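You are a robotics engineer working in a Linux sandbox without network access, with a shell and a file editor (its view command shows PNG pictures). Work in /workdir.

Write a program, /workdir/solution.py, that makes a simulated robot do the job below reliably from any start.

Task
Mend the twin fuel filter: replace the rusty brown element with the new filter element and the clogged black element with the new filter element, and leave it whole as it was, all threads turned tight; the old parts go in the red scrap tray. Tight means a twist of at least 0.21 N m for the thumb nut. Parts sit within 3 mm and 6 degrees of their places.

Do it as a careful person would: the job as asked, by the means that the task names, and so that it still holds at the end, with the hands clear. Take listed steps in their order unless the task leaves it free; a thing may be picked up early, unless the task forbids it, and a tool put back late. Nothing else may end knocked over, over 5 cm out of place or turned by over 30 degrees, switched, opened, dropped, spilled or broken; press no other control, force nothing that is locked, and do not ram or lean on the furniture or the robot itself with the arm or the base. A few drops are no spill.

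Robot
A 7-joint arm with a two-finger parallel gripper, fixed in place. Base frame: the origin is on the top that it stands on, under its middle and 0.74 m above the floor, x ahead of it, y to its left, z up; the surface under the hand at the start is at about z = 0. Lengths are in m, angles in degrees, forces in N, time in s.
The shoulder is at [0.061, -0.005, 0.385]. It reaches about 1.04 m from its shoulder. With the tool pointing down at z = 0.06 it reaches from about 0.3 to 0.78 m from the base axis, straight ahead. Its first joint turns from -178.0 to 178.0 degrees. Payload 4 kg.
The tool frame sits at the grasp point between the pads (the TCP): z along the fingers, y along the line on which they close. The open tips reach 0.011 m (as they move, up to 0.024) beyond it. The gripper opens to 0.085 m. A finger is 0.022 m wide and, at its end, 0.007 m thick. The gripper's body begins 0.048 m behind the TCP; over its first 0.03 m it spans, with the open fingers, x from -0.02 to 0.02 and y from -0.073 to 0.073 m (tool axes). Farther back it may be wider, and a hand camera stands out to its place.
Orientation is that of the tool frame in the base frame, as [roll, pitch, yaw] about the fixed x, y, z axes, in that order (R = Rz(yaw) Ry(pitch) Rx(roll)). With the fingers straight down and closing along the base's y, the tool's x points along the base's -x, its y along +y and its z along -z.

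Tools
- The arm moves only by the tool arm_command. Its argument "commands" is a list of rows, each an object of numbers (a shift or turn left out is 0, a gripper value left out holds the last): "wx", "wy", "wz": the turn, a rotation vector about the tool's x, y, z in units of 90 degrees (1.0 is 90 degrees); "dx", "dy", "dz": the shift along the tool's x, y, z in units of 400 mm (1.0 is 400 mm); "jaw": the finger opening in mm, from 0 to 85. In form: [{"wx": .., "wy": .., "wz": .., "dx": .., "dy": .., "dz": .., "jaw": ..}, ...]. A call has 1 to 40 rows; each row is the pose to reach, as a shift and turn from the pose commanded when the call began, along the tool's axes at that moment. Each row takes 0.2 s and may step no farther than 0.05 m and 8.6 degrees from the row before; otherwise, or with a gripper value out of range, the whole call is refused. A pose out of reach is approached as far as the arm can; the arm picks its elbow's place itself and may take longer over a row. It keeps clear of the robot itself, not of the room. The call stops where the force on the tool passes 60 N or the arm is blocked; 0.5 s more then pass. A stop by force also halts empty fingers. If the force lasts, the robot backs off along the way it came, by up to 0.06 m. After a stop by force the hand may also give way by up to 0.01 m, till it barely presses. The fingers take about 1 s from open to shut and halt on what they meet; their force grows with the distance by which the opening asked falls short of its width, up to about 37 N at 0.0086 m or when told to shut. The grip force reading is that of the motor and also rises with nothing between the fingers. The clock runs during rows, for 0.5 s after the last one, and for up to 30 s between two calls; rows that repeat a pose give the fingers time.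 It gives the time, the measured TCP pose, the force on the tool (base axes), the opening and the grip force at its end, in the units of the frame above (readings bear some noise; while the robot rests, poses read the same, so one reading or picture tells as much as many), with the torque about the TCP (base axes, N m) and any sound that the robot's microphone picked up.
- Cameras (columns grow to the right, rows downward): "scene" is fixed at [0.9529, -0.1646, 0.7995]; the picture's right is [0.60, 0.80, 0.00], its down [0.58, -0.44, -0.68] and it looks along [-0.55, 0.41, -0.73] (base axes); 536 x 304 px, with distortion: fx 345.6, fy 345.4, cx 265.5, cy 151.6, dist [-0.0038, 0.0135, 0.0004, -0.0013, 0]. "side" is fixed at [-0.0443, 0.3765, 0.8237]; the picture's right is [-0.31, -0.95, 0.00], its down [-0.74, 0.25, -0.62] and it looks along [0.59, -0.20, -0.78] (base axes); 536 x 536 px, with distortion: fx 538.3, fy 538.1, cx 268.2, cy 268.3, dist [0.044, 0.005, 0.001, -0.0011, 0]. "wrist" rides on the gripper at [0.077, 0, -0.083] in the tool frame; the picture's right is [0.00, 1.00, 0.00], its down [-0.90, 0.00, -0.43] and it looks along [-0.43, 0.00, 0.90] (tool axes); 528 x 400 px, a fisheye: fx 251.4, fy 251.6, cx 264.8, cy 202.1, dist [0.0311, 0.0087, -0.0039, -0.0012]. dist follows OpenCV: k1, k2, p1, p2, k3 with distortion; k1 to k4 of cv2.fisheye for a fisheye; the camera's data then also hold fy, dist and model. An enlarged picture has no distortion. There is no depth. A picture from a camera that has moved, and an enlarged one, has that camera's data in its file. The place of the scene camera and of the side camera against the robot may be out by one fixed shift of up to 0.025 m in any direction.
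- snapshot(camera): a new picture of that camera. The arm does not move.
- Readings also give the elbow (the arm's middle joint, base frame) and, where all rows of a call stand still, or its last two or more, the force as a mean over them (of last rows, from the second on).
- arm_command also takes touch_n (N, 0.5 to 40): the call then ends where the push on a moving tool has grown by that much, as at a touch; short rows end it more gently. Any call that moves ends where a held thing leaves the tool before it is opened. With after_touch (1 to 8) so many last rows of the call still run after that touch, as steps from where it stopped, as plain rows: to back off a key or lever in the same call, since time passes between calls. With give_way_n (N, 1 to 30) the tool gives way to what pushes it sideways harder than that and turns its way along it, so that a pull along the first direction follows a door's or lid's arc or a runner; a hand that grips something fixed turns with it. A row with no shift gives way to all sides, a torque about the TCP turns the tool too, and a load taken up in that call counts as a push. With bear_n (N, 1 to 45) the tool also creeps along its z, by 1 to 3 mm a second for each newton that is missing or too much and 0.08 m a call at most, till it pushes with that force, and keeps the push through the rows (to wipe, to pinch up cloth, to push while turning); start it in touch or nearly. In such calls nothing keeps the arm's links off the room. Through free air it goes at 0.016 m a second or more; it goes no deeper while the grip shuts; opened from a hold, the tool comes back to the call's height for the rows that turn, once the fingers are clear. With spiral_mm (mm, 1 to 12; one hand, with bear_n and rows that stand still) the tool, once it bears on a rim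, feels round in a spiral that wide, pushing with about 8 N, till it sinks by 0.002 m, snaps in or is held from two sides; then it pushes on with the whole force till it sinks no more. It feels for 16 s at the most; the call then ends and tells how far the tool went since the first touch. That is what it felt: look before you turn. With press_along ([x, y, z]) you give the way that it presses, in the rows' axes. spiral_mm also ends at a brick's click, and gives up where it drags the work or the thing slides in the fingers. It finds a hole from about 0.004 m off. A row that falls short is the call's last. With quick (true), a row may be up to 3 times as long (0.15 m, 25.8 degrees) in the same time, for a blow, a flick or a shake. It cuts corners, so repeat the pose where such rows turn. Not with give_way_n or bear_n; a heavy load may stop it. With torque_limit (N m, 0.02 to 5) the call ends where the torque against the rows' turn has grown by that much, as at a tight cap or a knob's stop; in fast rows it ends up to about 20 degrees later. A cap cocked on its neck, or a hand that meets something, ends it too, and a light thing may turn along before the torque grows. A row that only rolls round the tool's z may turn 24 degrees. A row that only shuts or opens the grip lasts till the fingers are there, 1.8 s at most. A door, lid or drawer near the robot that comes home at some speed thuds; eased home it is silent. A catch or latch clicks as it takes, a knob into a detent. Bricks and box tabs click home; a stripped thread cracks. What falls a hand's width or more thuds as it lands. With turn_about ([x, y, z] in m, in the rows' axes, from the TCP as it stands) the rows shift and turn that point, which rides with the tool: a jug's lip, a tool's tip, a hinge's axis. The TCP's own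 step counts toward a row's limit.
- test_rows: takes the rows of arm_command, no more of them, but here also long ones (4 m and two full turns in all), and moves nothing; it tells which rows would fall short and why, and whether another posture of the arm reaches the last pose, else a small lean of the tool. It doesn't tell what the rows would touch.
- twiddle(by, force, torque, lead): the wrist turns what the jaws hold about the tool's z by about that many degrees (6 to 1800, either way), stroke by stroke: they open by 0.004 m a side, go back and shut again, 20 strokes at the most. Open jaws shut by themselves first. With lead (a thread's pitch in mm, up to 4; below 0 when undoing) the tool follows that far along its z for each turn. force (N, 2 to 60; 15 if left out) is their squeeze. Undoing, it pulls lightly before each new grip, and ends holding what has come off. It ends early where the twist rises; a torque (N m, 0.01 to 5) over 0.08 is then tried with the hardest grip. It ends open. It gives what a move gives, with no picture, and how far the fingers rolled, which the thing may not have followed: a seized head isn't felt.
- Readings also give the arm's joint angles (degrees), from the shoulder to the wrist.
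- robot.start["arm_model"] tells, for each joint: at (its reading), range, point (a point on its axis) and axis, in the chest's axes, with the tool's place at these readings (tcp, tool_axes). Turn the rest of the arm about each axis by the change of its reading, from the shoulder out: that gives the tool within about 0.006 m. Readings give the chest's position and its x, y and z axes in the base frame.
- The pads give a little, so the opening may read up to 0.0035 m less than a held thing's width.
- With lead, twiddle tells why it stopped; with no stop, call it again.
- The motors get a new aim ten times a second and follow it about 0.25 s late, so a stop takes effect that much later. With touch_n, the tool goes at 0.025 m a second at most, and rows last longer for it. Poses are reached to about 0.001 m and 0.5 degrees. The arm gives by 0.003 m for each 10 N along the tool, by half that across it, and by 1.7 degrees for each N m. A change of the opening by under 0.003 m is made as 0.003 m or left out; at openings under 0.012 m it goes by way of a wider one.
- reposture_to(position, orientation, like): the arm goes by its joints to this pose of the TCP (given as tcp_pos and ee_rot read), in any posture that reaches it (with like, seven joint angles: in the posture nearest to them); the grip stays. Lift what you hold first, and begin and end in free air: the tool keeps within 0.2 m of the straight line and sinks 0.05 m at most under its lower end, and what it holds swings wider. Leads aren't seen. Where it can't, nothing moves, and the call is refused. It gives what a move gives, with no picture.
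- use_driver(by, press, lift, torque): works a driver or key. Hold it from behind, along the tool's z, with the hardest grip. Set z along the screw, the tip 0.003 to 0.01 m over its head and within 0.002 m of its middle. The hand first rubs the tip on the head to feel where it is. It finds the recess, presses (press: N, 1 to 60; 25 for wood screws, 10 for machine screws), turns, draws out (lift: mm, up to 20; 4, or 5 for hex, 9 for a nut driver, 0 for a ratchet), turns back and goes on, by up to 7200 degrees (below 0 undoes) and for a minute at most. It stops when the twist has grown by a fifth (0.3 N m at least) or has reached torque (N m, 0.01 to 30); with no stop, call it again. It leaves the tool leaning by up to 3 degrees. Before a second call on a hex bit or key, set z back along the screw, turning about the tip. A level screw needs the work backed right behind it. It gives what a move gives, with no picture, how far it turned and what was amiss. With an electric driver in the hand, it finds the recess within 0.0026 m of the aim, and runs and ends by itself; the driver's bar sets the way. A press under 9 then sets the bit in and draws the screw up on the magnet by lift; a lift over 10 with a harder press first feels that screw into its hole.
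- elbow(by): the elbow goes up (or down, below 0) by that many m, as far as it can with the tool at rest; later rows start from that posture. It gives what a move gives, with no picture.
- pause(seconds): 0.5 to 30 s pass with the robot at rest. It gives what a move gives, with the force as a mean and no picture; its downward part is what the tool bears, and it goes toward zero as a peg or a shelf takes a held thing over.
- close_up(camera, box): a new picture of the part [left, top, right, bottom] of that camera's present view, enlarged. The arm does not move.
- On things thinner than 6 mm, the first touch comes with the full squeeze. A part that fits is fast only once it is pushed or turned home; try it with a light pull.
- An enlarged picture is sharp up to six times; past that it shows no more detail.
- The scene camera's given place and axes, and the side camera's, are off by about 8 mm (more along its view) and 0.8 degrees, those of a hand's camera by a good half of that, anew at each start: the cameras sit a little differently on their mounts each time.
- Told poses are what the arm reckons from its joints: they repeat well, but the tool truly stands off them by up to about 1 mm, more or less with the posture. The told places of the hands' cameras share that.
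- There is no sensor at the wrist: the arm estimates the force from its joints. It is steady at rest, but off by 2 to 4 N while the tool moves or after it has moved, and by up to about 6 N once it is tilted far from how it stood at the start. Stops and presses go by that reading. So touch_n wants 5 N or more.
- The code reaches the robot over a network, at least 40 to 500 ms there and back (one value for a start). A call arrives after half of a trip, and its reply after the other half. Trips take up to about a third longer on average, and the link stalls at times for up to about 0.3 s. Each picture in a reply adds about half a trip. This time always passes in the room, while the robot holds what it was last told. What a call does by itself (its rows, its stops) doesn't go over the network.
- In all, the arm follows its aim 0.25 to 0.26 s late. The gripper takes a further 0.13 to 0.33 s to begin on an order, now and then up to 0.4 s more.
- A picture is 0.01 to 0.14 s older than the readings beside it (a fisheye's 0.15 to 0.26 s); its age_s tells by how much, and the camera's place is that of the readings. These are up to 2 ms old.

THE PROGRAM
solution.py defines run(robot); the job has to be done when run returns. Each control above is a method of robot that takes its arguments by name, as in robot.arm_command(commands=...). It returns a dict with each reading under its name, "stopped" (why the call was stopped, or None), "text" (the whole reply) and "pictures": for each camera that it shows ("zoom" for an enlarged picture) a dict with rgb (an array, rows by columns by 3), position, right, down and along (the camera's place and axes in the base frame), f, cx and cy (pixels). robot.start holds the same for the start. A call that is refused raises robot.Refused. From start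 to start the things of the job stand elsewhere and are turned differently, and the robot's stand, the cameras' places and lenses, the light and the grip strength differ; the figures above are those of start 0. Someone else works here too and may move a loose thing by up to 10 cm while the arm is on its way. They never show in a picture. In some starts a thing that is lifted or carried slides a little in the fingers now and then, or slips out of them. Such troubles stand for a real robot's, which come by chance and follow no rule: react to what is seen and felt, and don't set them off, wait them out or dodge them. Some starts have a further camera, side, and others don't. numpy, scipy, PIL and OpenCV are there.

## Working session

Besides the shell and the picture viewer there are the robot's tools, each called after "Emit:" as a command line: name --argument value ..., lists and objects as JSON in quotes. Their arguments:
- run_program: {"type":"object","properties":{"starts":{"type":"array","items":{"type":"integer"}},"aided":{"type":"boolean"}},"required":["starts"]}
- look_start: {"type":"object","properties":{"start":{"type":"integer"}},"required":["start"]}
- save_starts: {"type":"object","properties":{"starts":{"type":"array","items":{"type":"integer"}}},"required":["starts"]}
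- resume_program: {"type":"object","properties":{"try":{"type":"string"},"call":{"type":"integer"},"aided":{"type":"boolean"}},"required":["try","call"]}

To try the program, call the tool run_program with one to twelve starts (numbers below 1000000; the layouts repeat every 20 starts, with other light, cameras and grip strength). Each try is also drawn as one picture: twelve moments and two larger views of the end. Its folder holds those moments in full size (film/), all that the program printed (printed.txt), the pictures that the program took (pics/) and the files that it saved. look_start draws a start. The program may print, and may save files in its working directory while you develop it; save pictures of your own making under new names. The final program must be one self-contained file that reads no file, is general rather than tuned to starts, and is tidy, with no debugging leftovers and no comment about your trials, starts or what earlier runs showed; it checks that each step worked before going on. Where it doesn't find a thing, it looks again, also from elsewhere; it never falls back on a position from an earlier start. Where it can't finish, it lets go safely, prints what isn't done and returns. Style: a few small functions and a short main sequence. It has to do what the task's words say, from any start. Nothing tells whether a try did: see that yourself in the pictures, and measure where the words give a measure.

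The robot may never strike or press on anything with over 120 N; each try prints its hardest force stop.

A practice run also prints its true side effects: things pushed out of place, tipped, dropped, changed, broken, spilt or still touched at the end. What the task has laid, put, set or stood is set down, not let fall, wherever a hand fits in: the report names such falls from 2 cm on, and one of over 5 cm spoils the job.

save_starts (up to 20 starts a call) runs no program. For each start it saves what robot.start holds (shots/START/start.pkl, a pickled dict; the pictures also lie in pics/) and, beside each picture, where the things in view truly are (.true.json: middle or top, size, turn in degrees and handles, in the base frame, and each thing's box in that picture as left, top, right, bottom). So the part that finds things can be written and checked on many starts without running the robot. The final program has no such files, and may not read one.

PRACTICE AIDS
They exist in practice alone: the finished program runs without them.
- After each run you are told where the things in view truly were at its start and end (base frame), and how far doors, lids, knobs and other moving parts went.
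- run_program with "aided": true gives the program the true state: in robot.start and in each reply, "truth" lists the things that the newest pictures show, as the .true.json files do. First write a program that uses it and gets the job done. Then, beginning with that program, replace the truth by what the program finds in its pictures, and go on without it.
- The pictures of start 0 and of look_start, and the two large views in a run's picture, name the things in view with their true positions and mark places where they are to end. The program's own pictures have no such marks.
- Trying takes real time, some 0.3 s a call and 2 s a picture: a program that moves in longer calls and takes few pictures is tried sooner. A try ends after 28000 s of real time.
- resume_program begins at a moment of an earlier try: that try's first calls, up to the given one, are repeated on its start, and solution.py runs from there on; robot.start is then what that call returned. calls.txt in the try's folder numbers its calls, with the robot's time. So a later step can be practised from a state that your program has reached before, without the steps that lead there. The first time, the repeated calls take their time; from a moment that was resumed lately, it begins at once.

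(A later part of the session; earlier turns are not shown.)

View /workdir/my/a.png

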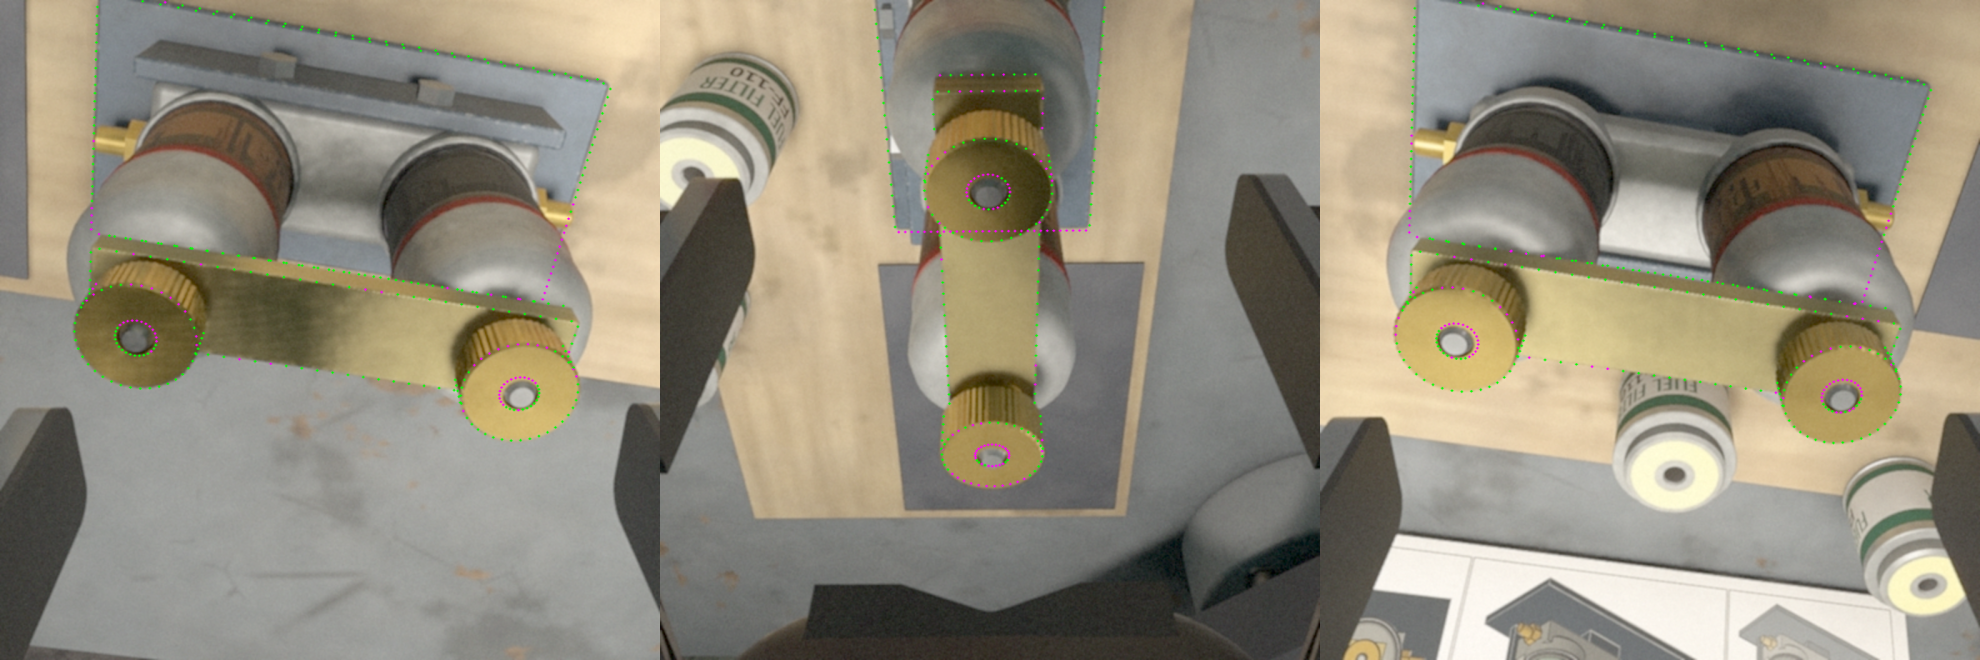

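```bash
cd /workdir && ls && wc -l src/*.py && cat src/a_geometry.py src/b_parts.py src/c_vision.py
```

```text
__pycache__
dev2.py
devlib.py
exp_full_aided.py
last.sh
lg.sh
mont.py
my
pics
pv.py
runs
shots
slid.py
solution.py
src
start0
t1.py
vt.py
  168 src/a_geometry.py
    5 src/b_parts.py
  158 src/c_vision.py
  331 total
"""Renew both elements of a twin fuel filter.

The filter is taken apart from the top (thumb nuts, clamp bar, bowls, old elements) and built up
again with the new elements. Parts are located by fitting their outlines to pictures of the wrist
camera, whose mounting is first calibrated on the filter itself. Lengths are in m, angles in degrees.
"""
import itertools
from dataclasses import dataclass, field, replace
from functools import cached_property

import cv2
import numpy as np
from scipy.spatial.transform import Rotation

MM = 0.001
UP = np.array([0.0, 0.0, 1.0])


class Trouble(Exception):
    """A step did not work and cannot be put right."""


# ---------------------------------------------------------------- geometry

def norm(v):
    return np.linalg.norm(v, axis=-1)


def unit(v):
    return v / np.maximum(norm(v), 1e-12)[..., None]


def wrap(angle):
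    return (angle + 180) % 360 - 180


def at_height(p, z):
    return np.array([p[0], p[1], z])


def bearing(v):
    return np.degrees(np.arctan2(v[1], v[0]))


def angle_between(a, b):
    return np.degrees(np.arccos(np.clip(unit(a) @ unit(b), -1, 1)))


def turn(axis, angle):
    return Rotation.from_euler(axis, angle, degrees=True).as_matrix()


def rotation(vector):
    return Rotation.from_rotvec(vector).as_matrix()


def rotation_vector(matrix):
    return Rotation.from_matrix(matrix).as_rotvec()


def swing(a, b):
    """The smallest rotation that takes direction a to direction b."""
    return rotation(unit(np.cross(a, b)) * np.radians(angle_between(a, b)))


def circle(radius, centre, count):
    """Points and tangents of a level circle."""
    a = (np.arange(count) + 0.5) * 2 * np.pi / count
    out = np.c_[np.cos(a), np.sin(a), 0 * a]
    return centre + radius * out, np.cross(UP, out)


def line(a, b, count):
    """Points and tangents of a straight edge."""
    share = (np.arange(count)[:, None] + 0.5) / count
    return a + share * (b - a), np.tile(unit(b - a), (count, 1))


def joined(curves):
    return tuple(np.concatenate(column) for column in zip(*curves))


class Round:
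    """A turned shape about its middle. `profile` runs from foot to top and `rings` are the circles
    that show as edges, both as (radius, height over the foot) in mm."""

    def __init__(self, profile, rings):
        self.height = profile[-1][1] * MM
        self.profile = np.array(profile) * MM - [0, self.height / 2]
        self.radius = self.profile[:, 0].max()
        self.width = 2 * self.radius
        self.rings = joined([circle(r * MM, (h * MM - self.height / 2) * UP, int(24 + r)) for r, h in rings])
        self.corners = joined([circle(r, h * UP, 16) for r, h in self.profile])[0]

    def distance(self, points):
        side = norm(points[..., :2]) - np.interp(points[..., 2], self.profile[:, 1], self.profile[:, 0])
        return np.maximum(side, np.abs(points[..., 2]) - self.height / 2)

    def edges(self, eye):
        """The rings, and the silhouette as it is seen from `eye`."""
        on, along = joined([line(a, b, int(np.clip(norm(b - a) / (2 * MM), 1, 16)))
                            for a, b in zip(self.profile, self.profile[1:]) if b[1] - a[1] > 0.3 * MM])
        cosine = (on[:, 0] + along[:, 0] / along[:, 1] * (eye[2] - on[:, 1])) / max(norm(eye[:2]), 1e-6)
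        on, along, cosine = (x[np.abs(cosine) < 1] for x in (on, along, cosine))
        curves = [self.rings]
        for side in (-1, 1):
            a = np.radians(bearing(eye)) + side * np.arccos(cosine)
            out = np.c_[np.cos(a), np.sin(a), 0 * a]
            points = on[:, :1] * out + on[:, 1:] * UP
            normals = along[:, 1:] * out - along[:, :1] * UP
            curves.append((points, unit(np.cross(normals, eye - points))))
        return joined(curves)


class Block:
    """A box about its middle, `size` in mm, with upright holes given as (x, radius) in mm."""

    def __init__(self, size, holes=()):
        self.half = np.array(size) * MM / 2
        self.radius, self.width, self.height = norm(self.half[:2]), 2 * self.half[1], 2 * self.half[2]
        self.corners = np.array(list(itertools.product((-1, 1), repeat=3))) * self.half
        self.holes = holes

    def distance(self, points):
        beyond = np.abs(points) - self.half
        return norm(np.maximum(beyond, 0)) + np.minimum(beyond.max(axis=-1), 0)

    def edges(self, eye):
        level = [(a, b) for a, b in itertools.combinations(self.corners, 2) if a[2] == b[2] and (a != b).sum() == 1]
        curves = [line(a, b, int(np.clip(norm(b - a) / (2.5 * MM), 4, 30))) for a, b in level]
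        return joined(curves + [circle(r * MM, np.array([x * MM, 0, self.half[2]]), 24) for x, r in self.holes])


@dataclass(eq=False)
class Body:
    """A shape with the place of its middle and its axes in the base frame."""
    shape: object
    p: np.ndarray
    R: np.ndarray = field(default_factory=lambda: np.eye(3))

    def point(self, local):
        return self.p + np.asarray(local) @ self.R.T

    def local(self, points):
        return (points - self.p) @ self.R

    def distance(self, points):
        return self.shape.distance(self.local(points))

    def moved(self, shift, turned=np.eye(3), about=None):
        about = self.p if about is None else about
        return replace(self, p=about + shift + turned @ (self.p - about), R=turned @ self.R)

    @property
    def corners(self):
        return self.point(self.shape.corners)

    @property
    def axis(self):
        return self.R[:, 2]

    @property
    def tilt(self):
        return angle_between(self.axis, UP)

    @property
    def yaw(self):
        return bearing(self.R[:, 0])


NUT = Round([(9, 0), (9, 5), (14.3, 5.1), (14.3, 17)], [(14.1, 17), (4.8, 17)])
BAR = Block((124, 26, 8), holes=[(-46, 5), (46, 5)])
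PLATE = Block((210, 104, 8))


# ---------------------------------------------------------------- pictures

def sample(image, pixels):
    """Bilinear values of an image at an array of pixels; zero outside of it."""
    grid = pixels.reshape(len(pixels), -1, 2).astype(np.float32)
    return cv2.remap(image, grid, None, cv2.INTER_LINEAR).reshape(pixels.shape[:-1] + image.shape[2:])


def edge_tensor(rgb, blur):
    """Products (xx, xy, yy) of the gradient of log brightness, summed over the colours."""
    level = np.log(cv2.GaussianBlur(rgb, (0, 0), blur) + 20)
    gx, gy = cv2.Sobel(level, -1, 1, 0, scale=0.125), cv2.Sobel(level, -1, 0, 1, scale=0.125)
    return np.dstack([(gx * gx).sum(2), (gx * gy).sum(2), (gy * gy).sum(2)])


def edge_floor(tensor):
    """The squared strength that an edge needs to stand out from the picture's grain."""
    return max(5 * float(np.median(tensor[::3, ::3, 0] + tensor[::3, ::3, 2])), 0.012 ** 2)


def edge_directions(tensor):
    """Cosine and sine of twice the edges' normal angle, fading to zero where there is no edge."""
    xx, xy, yy = cv2.split(tensor)
    return np.dstack([xx - yy, 2 * xy]) / (xx + yy + edge_floor(tensor))[..., None]


def doubled(normals):
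    return np.c_[normals[:, 0] ** 2 - normals[:, 1] ** 2, 2 * normals[:, 0] * normals[:, 1]]


class View:
    """A picture with its pinhole camera. `tool` holds the hand's axes for a wrist picture."""

    def __init__(self, picture, tool=None):
        self.rgb = np.asarray(picture["rgb"], np.float32)
        self.eye = np.array(picture["position"], float)
        self.axes = np.array([picture["right"], picture["down"], picture["along"]], float).T
        self.f, self.centre = picture["f"], np.array([picture["cx"], picture["cy"]])
        self.tool = tool
        self.clear = np.ones(self.rgb.shape[:2], np.float32)

    def correct(self, mount):
        """Shift and turn the camera by a mounting error, given in the tool's axes."""
        self.eye = self.eye + self.tool @ mount[:3]
        self.axes = rotation(self.tool @ mount[3:]) @ self.axes

    def project(self, points):
        seen = (points - self.eye) @ self.axes
        return self.centre + self.f * seen[..., :2] / np.maximum(seen[..., 2:], 0.005)

    def on_level(self, pixels, z):
        """Where the rays through these pixels meet the height z."""
        flat = (np.asarray(pixels, float) - self.centre) / self.f
        rays = np.concatenate([flat, np.ones_like(flat[..., :1])], axis=-1) @ self.axes.T
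        return self.eye + rays * (z - self.eye[2]) / np.minimum(rays[..., 2:], -0.01)

    def pixel_size(self, point):
        return (point - self.eye) @ self.axes[:, 2] / self.f

    def shows(self, points):
        return sample(self.clear, self.project(np.atleast_2d(points))) > 0.99

    def hide(self, bodies):
        """Leave out what these bodies cover."""
        for body in bodies:
            cv2.fillConvexPoly(self.clear, cv2.convexHull(self.project(body.corners).astype(np.int32)), 0)

    @cached_property
    def tensor(self):
        return edge_tensor(self.rgb, 1.0)

    @cached_property
    def floor(self):
        return edge_floor(self.tensor)

    def outline(self, bodies, others=()):
        """Points, pixels and picture normals of the bodies' edges that neither they nor `others` cover."""
        curves = []
        for body in bodies:
            points, tangents = body.shape.edges(body.local(self.eye))
            curves.append((body.point(points), tangents @ body.R.T))
        points, tangents = joined(curves)
        steps = np.r_[0.8, 1.5, 3, 5, 8:(60 if len(bodies) + len(others) == 1 else 170):6] * MM
        rays = points[:, None] + unit(self.eye - points)[:, None] * steps[:, None]
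        seen = self.shows(points)
        for body in (*bodies, *others):
            seen[seen] = body.distance(rays[seen]).min(axis=1) > -0.2 * MM
        points, tangents = points[seen], tangents[seen]
        pixels = self.project(points)
        along = unit(self.project(points + 0.1 * MM * tangents) - pixels)
        return points, pixels, np.c_[-along[:, 1], along[:, 0]]

    def nearest_edges(self, pixels, normals, reach):
        """For each pixel, the offset along its normal to the likeliest edge, and that edge's quality."""
        offsets = np.arange(-np.ceil(reach) - 1, np.ceil(reach) + 2)
        xx, xy, yy = np.moveaxis(sample(self.tensor, pixels[:, None] + offsets[:, None] * normals[:, None]), 2, 0)
        nx, ny = normals[:, :1], normals[:, 1:]
        power = np.maximum(xx * nx * nx + 2 * xy * nx * ny + yy * ny * ny, 0)
        quality = (power / (power + 6 * (xx + yy - power) + self.floor))[:, 1:-1]
        before, here, after = np.sqrt(power[:, :-2]), np.sqrt(power[:, 1:-1]), np.sqrt(power[:, 2:])
        quality = quality * ((here >= before) & (here > after))
        nearness = np.exp(-0.7 * (offsets[1:-1] / reach) ** 2)
        best = np.arange(len(pixels)), np.argmax(quality * here ** 0.25 * nearness, axis=1)
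        bend = np.maximum(2 * here - before - after, 1e-9)
        return offsets[1:-1][best[1]] + np.clip((after - before)[best] / bend[best] / 2, -0.5, 0.5), quality[best]

    def match(self, bodies, others=()):
        """The share of the bodies' outline that the picture confirms, from 0 to 1."""
        points, pixels, normals = self.outline(bodies, others)
        if len(points) < 25:
            return 0.0
        slack = max(0.8, 0.35 * MM / self.pixel_size(points.mean(axis=0)))
        offsets, quality = self.nearest_edges(pixels, normals, 2 * slack)
        return float(np.mean(quality * np.exp(-0.5 * (offsets / slack) ** 2)))


def leeway(shift, turned, axes=np.eye(3)):
    """The weight of a pose guess that is good to `shift` mm along and `turned` degrees about some axes."""
    spread = np.r_[np.array(shift) * MM, np.radians(turned)]
    both = np.kron(np.eye(2), axes)
    return both @ np.diag(spread ** -2.0) @ both.T


def edge_equations(view, bodies, others, reach):
    """Weighted linear equations, in pixels, for a small motion of the bodies and of the camera's mount."""
    points, pixels, normals = view.outline(bodies, others)
    if len(points) == 0:
        return np.zeros((0, 12)), np.zeros(0)
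    offsets, quality = view.nearest_edges(pixels, normals, reach)
    slope = np.c_[normals, -((pixels - view.centre) * normals).sum(1) / view.f] @ view.axes.T
    slope /= view.pixel_size(points)[:, None]
    tool = np.zeros((3, 3)) if view.tool is None else view.tool
    rows = np.c_[slope, np.cross(points - bodies[0].p, slope), -slope @ tool, np.cross(slope, points - view.eye) @ tool]
    weight = np.sqrt(quality / (1 + (2.5 * offsets / reach) ** 2)) / reach
    return rows * weight[:, None], offsets * weight


def fit(views, bodies, prior, others=(), reaches=(8, 6, 4, 3, 2, 2), mount_prior=None):
    """Move the bodies, as one, until their outlines lie on the pictures' edges.

    With `mount_prior` the views' camera mounting is adjusted too. Gives the bodies and that adjustment."""
    size = 6 if mount_prior is None else 12
    weight, total = np.zeros((size, size)), np.zeros(size)
    weight[:6, :6] = prior
    if mount_prior is not None:
        weight[6:, 6:] = mount_prior
    for reach in reaches:
        rows, offsets = joined([edge_equations(view, bodies, others, reach) for view in views])
        rows = rows[:, :size]
        step = np.linalg.solve(rows.T @ rows + weight, rows.T @ offsets - weight @ total)
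        total += step
        bodies = [body.moved(step[:3], rotation(step[3:6]), bodies[0].p) for body in bodies]
        if mount_prior is not None:
            for view in views:
                view.correct(step[6:])
    return bodies, total[6:]
```

```bash
cd /workdir && cat dev2.py exp_full_aided.py vt.py t1.py mont.py pv.py
```

```text
import numpy as np, pickle, os, cv2
from scipy.spatial.transform import Rotation as Rot
np.set_printoptions(precision=4,suppress=True,linewidth=200)
UP=np.array([0,0,1.]); SH=np.array([0.06,0,0.385])
def wrap(a): return (a+180)%360-180
def azim(p): return np.degrees(np.arctan2(p[1]-SH[1],p[0]-SH[0]))
def down(h,axis=UP):
    return swing(axis).as_matrix()@Rot.from_euler('xyz',[180,0,h],degrees=True).as_matrix()
def swing(axis):
    c=np.cross(UP,axis); s=np.linalg.norm(c)
    return Rot.from_rotvec(c/max(s,1e-12)*np.arctan2(s,axis[2]))
def split(p,R):
    sw=swing(-R[:,2]); x=sw.inv().apply(R[:,0]); az=azim(p)
    return sw.as_rotvec(), az+wrap(np.degrees(np.arctan2(x[1],x[0]))-az)
def at(p,z): return np.array([p[0],p[1],z])
def hv(h): return np.array([np.cos(np.radians(h)),np.sin(np.radians(h)),0])
def real(): return int(os.popen('date +%s').read())
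class Arm:
    def __init__(s,robot):
        s.robot=robot; s.n=0; s.t0=real(); print('REAL',s.t0); s.take(robot.start,'start'); s.ap,s.aR=s.p,s.R
    def take(s,r,tag):
        s.last=r
        s.p=np.array(r['tcp_pos'],float); s.R=Rot.from_euler('xyz',r['ee_rot'],degrees=True).as_matrix()
        s.F=np.array(r.get('mean force',r['wrist_force'])); s.w=r['width']
        extra=[l for l in r['text'].split('\n') if not l.startswith(('chest','elbow:','joint','clock','tcp_pos','ee_rot','wrist_f','mean f','torque:','width','finger_f'))]
        print(f"#{s.n} {r['clock']}s/{real()-s.t0} {tag} | p{np.round(s.p*1000,1).tolist()} r{r['ee_rot']} F{np.round(s.F,1).tolist()} Tz{r['torque'][2]} w{r['width']*1000:.1f} g{r['finger_force']} q3,7={r['joint angles'][2]:.0f},{r['joint angles'][6]:.0f}",*extra)
        s.n+=1
        return r
    def path(s,way,jaw=None,step=0.048,hold=0,sync=0.5,tag='',**kw):
        poses=[];p0,R0=s.ap,s.aR
        for p1,R1 in way:
            R1=R0 if R1 is None else R1
            (w0,h0),(w1,h1)=split(p0,R0),split(p1,R1)
            n=int(np.ceil(max(1e-6,np.linalg.norm(p1-p0)/step,np.hypot(h1-h0,np.degrees(np.linalg.norm(w1-w0)))/7.6)))
            for t in np.arange(1,n+1)/n:
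                poses.append((p0+t*(p1-p0),Rot.from_rotvec(w0+t*(w1-w0)).as_matrix()@down(h0+t*(h1-h0))))
            p0,R0=p1,R1
        poses+=[poses[-1]]*hold
        for i in range(0,len(poses),40):
            rows=[]
            for p,R in poses[i:i+40]:
                v=np.r_[s.aR.T@(p-s.ap)/0.4,Rot.from_matrix(s.aR.T@R).as_rotvec(degrees=True)/90]
                rows.append(dict(zip(('dx','dy','dz','wx','wy','wz'),v.tolist())))
                if jaw is not None: rows[-1]['jaw']=jaw
            r=s.take(s.robot.arm_command(commands=rows,**kw),f'GO {tag} {len(rows)}r {np.round(p*1000,1).tolist()} {kw or ""}')
            s.ap,s.aR=p,R
            s.sync(1 if r['stopped'] or 'out of reach' in r['text'] or 'bear_n' in kw else sync)
        return r
    def sync(s,g):
        s.ap=s.ap+g*(s.p-s.ap); s.aR=s.aR@Rot.from_rotvec(g*Rot.from_matrix(s.aR.T@s.R).as_rotvec()).as_matrix()
    def go(s,p,R=None,**kw): return s.path([(np.array(p,float),R)],**kw)
    def jaw(s,j): return s.take(s.robot.arm_command(commands=[{'jaw':j}]),f'JAW {j}')
    def raw(s,rows,tag='',**kw):
        r=s.take(s.robot.arm_command(commands=rows,**kw),f'RAW {tag} {len(rows)}r {kw or ""}')
        l=rows[-1]
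        s.ap=s.ap+s.aR@np.array([l.get(k,0) for k in('dx','dy','dz')])*0.4
        s.aR=s.aR@Rot.from_rotvec([90*l.get(k,0) for k in('wx','wy','wz')],degrees=True).as_matrix()
        if r['stopped'] or 'out of reach' in r['text'] or 'bear_n' in kw: s.sync(1)
        return r
    def call(s,name,**kw):
        r=s.take(getattr(s.robot,name)(**kw),f'{name} {kw if name!="reposture_to" else ""}'); s.sync(1); return r
    def post(s,p,h):
        az=azim(p)
        return s.call('reposture_to',position=list(map(float,p)),orientation=[180,0,float(h)],like=[float(az),20,0,85,0,75,float(wrap(h-az))])
    def things(s,name,r=None):
        return [t for t in (r or s.last)['truth'] if name in t['name']]
    def keep(s,r,cam,tag):
        s.n+=1; s.last=dict(s.last,truth=r.get('truth'))
        d=dict(r['pictures'][cam],tcp=s.p,R=s.R,width=s.w,truth=r.get('truth'),tag=tag,q=s.last['joint angles'])
        pickle.dump(d,open(f'v{s.n-1:03d}_{tag}.pkl','wb')); return d
    def snap(s,tag,cam='wrist'): return s.keep(s.robot.snapshot(camera=cam),cam,tag)
    def zoom(s,P,rad,tag):
        d=s.R.T@(P-s.p)-[0.077,0,-0.083]
        c=np.array([[0,1,0],[-0.9026,0,-0.4305],[-0.4305,0,0.9026]])@d
        r=np.hypot(*c[:2]); th=np.arctan2(r,c[2]); uv=c[:2]/max(r,1e-9)*th*(1+0.0311*th*th)*251.5+[264.8,202.1]
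        h=251.5*np.arctan(rad/np.linalg.norm(d))
        box=[int(max(0,uv[0]-h)),int(max(0,uv[1]-h)),int(min(528,uv[0]+h)),int(min(400,uv[1]+h))]
        return s.keep(s.robot.close_up(camera='wrist',box=box),'zoom',tag)
    def rel(s,name):
        ts=s.things(name)
        if not ts: print('   no',name); return
        t=min(ts,key=lambda t:np.linalg.norm(t['centre']-s.p))
        print('      T',t['name'],t['centre'],'in tool',np.round(s.R.T@(t['centre']-s.p)*1000,1),'tilt',t['tilt'],'yaw',t['yaw']); return t
import sys,os,time,traceback; sys.path.insert(0,'/workdir')
from dev2 import *
PITCH=0.00125
def rolls(deg,dz,step,base=0,z0=0):
    n=int(np.ceil(abs(deg)/step)); return [dict(wz=(base+deg*i/n)/90,dz=(z0+dz*i/n)/0.4) for i in range(1,n+1)]
def near(a,name,P):
    ts=a.things(name)
    return min(ts,key=lambda t:np.linalg.norm(np.array(t['centre'])-P)) if ts else None
def job(robot):
    a=Arm(robot); ID=int(os.getcwd().split('start')[-1])
    STEP=[23.5,15,23.5][ID%3]; S=[240,240,300][ID%3]
    bar=a.things('clamp bar')[0]; C=at(bar['centre'],0); yaw=bar['yaw']; U=hv(yaw); V=hv(yaw+90)
    if yaw: C=np.array([0.4843,-0.1238,0])
    ST=[C-0.046*U,C+0.046*U]; D=down(yaw)
    spot=dict(nut0=C+0.0*U-0.25*V,nut1=C+0.06*U-0.25*V,bar=C+0.18*U-0.25*V,bowl0=C+0.02*U-0.16*V,bowl1=C+0.12*U-0.16*V)
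    a.post(at(C-0.1*U+0.06*V,0.42),yaw)
    a.snap('survey')
    for k,(h,u,v,z) in enumerate([(100,0,0.02,0.24),(0,0.06,0,0.21),(-80,0,-0.02,0.24)]):
        a.go(at(C+u*U+v*V,z),down(yaw+h),jaw=85,hold=1)
        a.zoom(at(C,0.16),0.08,f'cal{k}')
    def lift(name,tag,z):
        a.go(at(a.ap,z),step=0.02); a.rel(name)
    def park(name,tag,Q,z,R,jaw):
        a.path([(at(Q,a.ap[2]),R),(at(Q,z+0.006),None)]); a.rel(name)
        a.zoom(a.p+0.015*a.R[:,2],0.075 if 'bar' in name else 0.045,'held_'+tag)
        a.go(at(Q,z-0.006),touch_n=6); a.jaw(jaw); a.rel(name)
        a.go(at(Q,z+0.06)); a.zoom(at(Q,z-0.01),0.08,'parked_'+tag)
    def fetch(name,tag,Q,dz,R,jaw):
        for tr in range(3):
            a.path([(at(a.ap,0.26),None),(at(Q,0.26),R),(Q+(dz+0.06)*UP,None)],jaw=jaw)
            a.snap('wide_'+tag); t=near(a,name,Q); print('      T',t); Q=np.array(t['centre'])
            if t['tilt']>30: raise RuntimeError('lying')
            a.path([(Q+(dz+0.05)*UP,None),(Q+dz*UP,None)],step=0.02)
            a.zoom(a.p+0.015*a.R[:,2],0.075 if 'bar' in name else 0.045,'open_'+tag)
            t=near(a,name,Q)
            if np.linalg.norm(t['centre']-Q)>0.003: print('MOVED',t); Q=np.array(t['centre']); continue
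            a.jaw(0); a.rel(name)
            if t['tilt']>1:
                a.go(a.ap+0.03*UP); Q=at(C-0.25*U+0.13*V,0.042); Q=C-0.16*V+0.22*U+0.03*UP
                a.go(at(a.ap,0.27)); park(name,tag+'_r',Q,0.03+dz,D,85); R=D; continue
            return
    def insert(name,tag,P,zh,z1,R):
        a.path([(at(a.ap,zh+0.01),None),(at(P,zh+0.01),R),(at(P,zh),None)]); t=a.rel(name)
        if a.w<0.01: raise RuntimeError('lost')
        a.zoom(a.p+0.015*a.R[:,2],0.075 if 'bar' in name else 0.045,'over_'+tag); t=a.rel(name)
        a.go(a.ap+at(P-t['centre'],0),sync=0); a.rel(name)
        r=a.go(at(a.ap,z1-0.004),touch_n=6); a.rel(name)
        if a.p[2]>z1+0.005:
            a.raw([{}]*2,bear_n=8,spiral_mm=4); a.rel(name)
            a.go(at(a.ap,z1-0.004),touch_n=6); a.rel(name)
    def studs(tag):
        a.path([(at(a.ap,0.215),None),(at(C-0.02*V,0.24),down(yaw-60))],jaw=85); a.zoom(at(C,0.15),0.085,'studs_'+tag)
        h=a.things('head'); print('      HEAD',h and (h[0]['centre'],h[0]['yaw']))
    for k in (0,1):
        h=azim(ST[k])-S/2
        a.path([(at(a.ap,0.23),None),(at(ST[k],0.22),down(h)),(at(ST[k],0.186),None)],jaw=42)
        a.go(at(ST[k],0.186),down(h)); a.jaw(0)
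        for i in range(20):
            dz=-PITCH*S/360
            if (i+1)*S<6*360:
                rows=rolls(-S,dz,STEP); rows+=[dict(rows[-1],jaw=38)]+rolls(S,0,STEP,-S,dz); rows+=[dict(rows[-1],jaw=0)]
                a.raw(rows,'cycle'); a.rel('nut'); continue
            a.raw(rolls(-S,dz,STEP),'undo'); a.rel('nut'); p=a.ap
            r=a.go(p+0.006*UP,touch_n=6,sync=0); a.rel('nut')
            if not r['stopped']: break
            a.go(p); a.raw([dict(jaw=38)]+rolls(S,0,STEP)+[dict(wz=S/90,jaw=0)])
        lift('nut',f'nut{k}',0.225); park('nut',f'nut{k}',spot[f'nut{k}'],0.027,D,50)
    studs('bar')
    a.path([(at(C,0.22),D),(at(C,0.170),None)],jaw=45); a.jaw(0); a.rel('bar')
    lift('bar','bar',0.22); park('bar','bar',spot['bar'],0.024,D,50)
    studs('bowl')
    for k in (0,1):
        a.path([(at(a.ap,0.23),None),(at(ST[k],0.22),D),(at(ST[k],0.141),None)],jaw=75); a.go(at(ST[k],0.141),D); a.jaw(0); a.rel('bowl')
        lift('bowl','bowl',0.225); park('bowl',f'bowl{k}',spot[f'bowl{k}'],0.025,D,75)
    studs('old')
    for k,name in enumerate(['rusty','clogged']):
        a.path([(at(a.ap,0.23),None),(at(ST[k],0.22),D),(at(ST[k],0.135),None)],jaw=75)
        a.go(at(ST[k],0.108),D,touch_n=5); ZG=a.p[2]+0.003; a.go(at(ST[k],ZG),D); a.jaw(0); a.rel(name)
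        a.go(a.ap+0.01*UP,touch_n=30); a.rel(name)
        lift(name,name,ZG+0.13)
        Q=C+[0.188*U+0.10*V,0.225*U+0.05*V][k]
        a.go(at(C+0.15*U+0.05*V,ZG+0.125),down(yaw-45)); a.go(at(C+0.17*U+0.06*V,ZG+0.04))
        park(name,name,Q,ZG-0.048,down(yaw-45),70)
        a.go(at(C+0.16*U+0.05*V,0.23))
    studs('bare')
    for k,e in enumerate(a.things('new',robot.start)):
        fetch('new',f'new{k}',np.array(e['centre']),ZG-0.094,down(yaw+90),75)
        insert('new',f'new{k}',ST[k],ZG+0.12,ZG,down(yaw+30))
        a.jaw(75); a.rel('new'); studs(f'new{k}')
    for k in (0,1):
        fetch('bowl',f'bowl{k}',at(spot[f'bowl{k}'],0.0175),0.0075,D,75)
        insert('bowl',f'bowl{k}',ST[k],0.21,0.141,D)
        a.jaw(75); a.rel('bowl')
    studs('bowl2')
    fetch('bar','bar',at(spot['bar'],0.004),0.0215,D,50)
    insert('bar','bar',C,0.21,0.1765,D); a.jaw(45); a.rel('bar')
    studs('bar2')
    for k in (0,1):
        fetch('nut',f'nut{k}',at(spot[f'nut{k}'],0.0085),0.0185,D,50)
        h=azim(ST[k])+S/2
        insert('nut',f'nut{k}',ST[k],0.21,0.194,down(h))
        for i in range(14):
            p,R=a.ap,a.aR; dz=PITCH*S/360
            r=a.raw(rolls(S,dz,STEP),'do',torque_limit=0.2); a.rel('nut')
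            if r['stopped']: break
            a.raw([dict(jaw=38)]+rolls(-S,0,STEP)+[dict(wz=-S/90,jaw=0)]); a.rel('nut')
        a.call('pause',seconds=0.5); a.jaw(38); a.go(a.ap,down(azim(ST[k])+40)); a.jaw(0); t0=a.last['torque'][2]; a.rel('nut')
        for i in range(14):
            a.raw([dict(wz=(2 if i<5 else 10)/90)]); a.rel('nut')
            if k==0 and abs(a.last['torque'][2]-t0)>0.4: break
        a.jaw(40); a.rel('nut')
    studs('end')
def run(robot):
    out=sys.stdout; sys.stdout=open('log.txt','w',buffering=1)
    try: job(robot)
    except Exception as e:
        traceback.print_exc(file=sys.stdout); print('FAILED',repr(e)[:200],file=out)
        robot.pause(seconds=3); robot.snapshot(camera='wrist'); robot.snapshot(camera='side')
    sys.stdout=out
import glob,pickle,sys,time
for f in sorted(glob.glob('/workdir/src/*.py')): exec(compile(open(f).read(),f,'exec'))
from mont import mont
np.set_printoptions(precision=2,suppress=True,linewidth=200)
def load(run,tag,mount=None):
    fs=sorted(glob.glob(f'/workdir/runs/{run}/v*_{tag}.pkl'))
    out=[]
    for f in fs:
        d=pickle.load(open(f,'rb')); v=View(d,d['R']); v.d=d; v.file=f
        if mount is not None: v.correct(mount)
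        out.append(v)
    return out
def truth(v,name,near=None):
    ts=[t for t in v.d['truth'] if name in t['name']]
    near=v.d['tcp'] if near is None else near
    return min(ts,key=lambda t:norm(t['centre']-near)) if ts else None
def draw(v,bodies,others=(),sc=2,gamma=0.6,txt=''):
    im=(255*(v.rgb[:,:,::-1]/255)**gamma*(0.6+0.4*v.clear[...,None])).astype(np.uint8); im=cv2.resize(im,None,fx=sc,fy=sc,interpolation=cv2.INTER_CUBIC)
    if bodies:
        pts,px,n=v.outline(bodies,others)
        if len(px):
            o,q=v.nearest_edges(px,n,2)
            for p,oo,qq in zip(px,o,q): cv2.circle(im,tuple(int(x) for x in ((p+0.5)*sc-0.5)*16),24,(0,255,0) if qq>0.4 and abs(oo)<1.5 else (255,0,255),-1,cv2.LINE_AA,4)
    cv2.putText(im,txt,(5,22*sc),0,0.7*sc,(0,255,255),2)
    return im
from vt import *
ims=[]
for s in [0,4,5,10,11,12,13,14,15,16,17]:
    vs=load(f'006_start{s}','cal?')
    t=truth(vs[0],'clamp'); R=turn('z',t['yaw']); C=np.array(t['centre']) if not t['yaw'] else np.array([0.4843,-0.1238,0.155])
    bar=Body(BAR,C,R); B=[bar]+[Body(NUT,bar.point([x,0,0.0122])) for x in(-0.046,0.046)]+[Body(PLATE,at_height(C,0.016),R)]
    for v in vs: v.hide([Body(Round([(30,0),(30,60)],[(1,1)]),bar.point([x,0,-0.09])) for x in()])
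    t0=time.time()
    B2,m=fit(vs,B,leeway([5,5,0.3],[.01,.01,2]),reaches=(25,25,20,15,12,10,8,6,4,3,2,2,2),mount_prior=leeway([4]*3,[.5]*3))
    print(s,(B2[0].p-C)*1000,round(B2[0].yaw-t['yaw'],2),m[:3]*1000,np.degrees(m[3:]),[round(v.match(B2),2) for v in vs],round(time.time()-t0,2))
    if s in(5,): ims+=[draw(v,B2) for v in vs]
mont(ims,'my/a.png',3,660)
import sys,cv2,numpy as np
def mont(files,out,cols=3,H=500):
    ims=[]
    for f in files:
        im=cv2.imread(f) if isinstance(f,str) else f
        s=H/im.shape[0]; im=cv2.resize(im,(int(im.shape[1]*s),H),interpolation=cv2.INTER_CUBIC if s>1 else cv2.INTER_AREA)
        if isinstance(f,str): cv2.putText(im,'/'.join(f.split('/')[-3::2])[:-4],(3,14),0,0.45,(0,255,255),1)
        ims.append(im)
    rows=[np.hstack(ims[i:i+cols]) for i in range(0,len(ims),cols)]
    W=max(r.shape[1] for r in rows)
    cv2.imwrite(out,np.vstack([np.pad(r,((0,0),(0,W-r.shape[1]),(0,0))) for r in rows]))
if __name__=='__main__':
    mont(sys.argv[4:],sys.argv[1],int(sys.argv[2]),int(sys.argv[3]))
import sys,pickle,glob,cv2,numpy as np
from mont import mont
def load(f): return pickle.load(open(f,'rb'))
def im(f):
    i=load(f)['rgb'][:,:,::-1].copy(); cv2.putText(i,f.split('/')[-2].split('_')[1][5:]+' '+f.split('/')[-1][1:-4],(3,20),0,0.7,(0,255,255),2); return i
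if __name__=='__main__':
    mont([im(f) for f in sys.argv[3:]],'my/a.png',int(sys.argv[1]),int(sys.argv[2]))
```

```bash
cd /workdir && ls runs/006_start5/*.pkl | xargs -n1 basename | tr '\n' ' '; python pv.py 4 480 runs/006_start5/v*_cal?.pkl runs/006_start5/v*_studs_*.pkl runs/006_start5/v*survey.pkl
```

```text
v002_survey.pkl v004_cal0.pkl v006_cal1.pkl v008_cal2.pkl v023_held_nut0.pkl v027_parked_nut0.pkl v042_held_nut1.pkl v046_parked_nut1.pkl v048_studs_bar.pkl v053_held_bar.pkl v057_parked_bar.pkl v059_studs_bowl.pkl v065_held_bowl0.pkl v069_parked_bowl0.pkl v075_held_bowl1.pkl v079_parked_bowl1.pkl v081_studs_old.pkl v091_held_rusty.pkl v095_parked_rusty.pkl v106_held_clogged.pkl v110_parked_clogged.pkl v113_studs_bare.pkl v115_wide_new0.pkl v117_open_new0.pkl v120_over_new0.pkl v125_studs_new0.pkl v127_wide_new1.pkl v129_open_new1.pkl v132_over_new1.pkl v137_studs_new1.pkl v139_wide_bowl0.pkl v141_open_bowl0.pkl v144_over_bowl0.pkl v149_wide_bowl1.pkl v151_open_bowl1.pkl v154_over_bowl1.pkl v159_studs_bowl2.pkl v161_wide_bar.pkl v163_open_bar.pkl v166_over_bar.pkl v171_studs_bar2.pkl v173_wide_nut0.pkl v175_open_nut0.pkl v178_over_nut0.pkl v203_wide_nut1.pkl v205_open_nut1.pkl v208_over_nut1.pkl v246_studs_end.pkl 
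```

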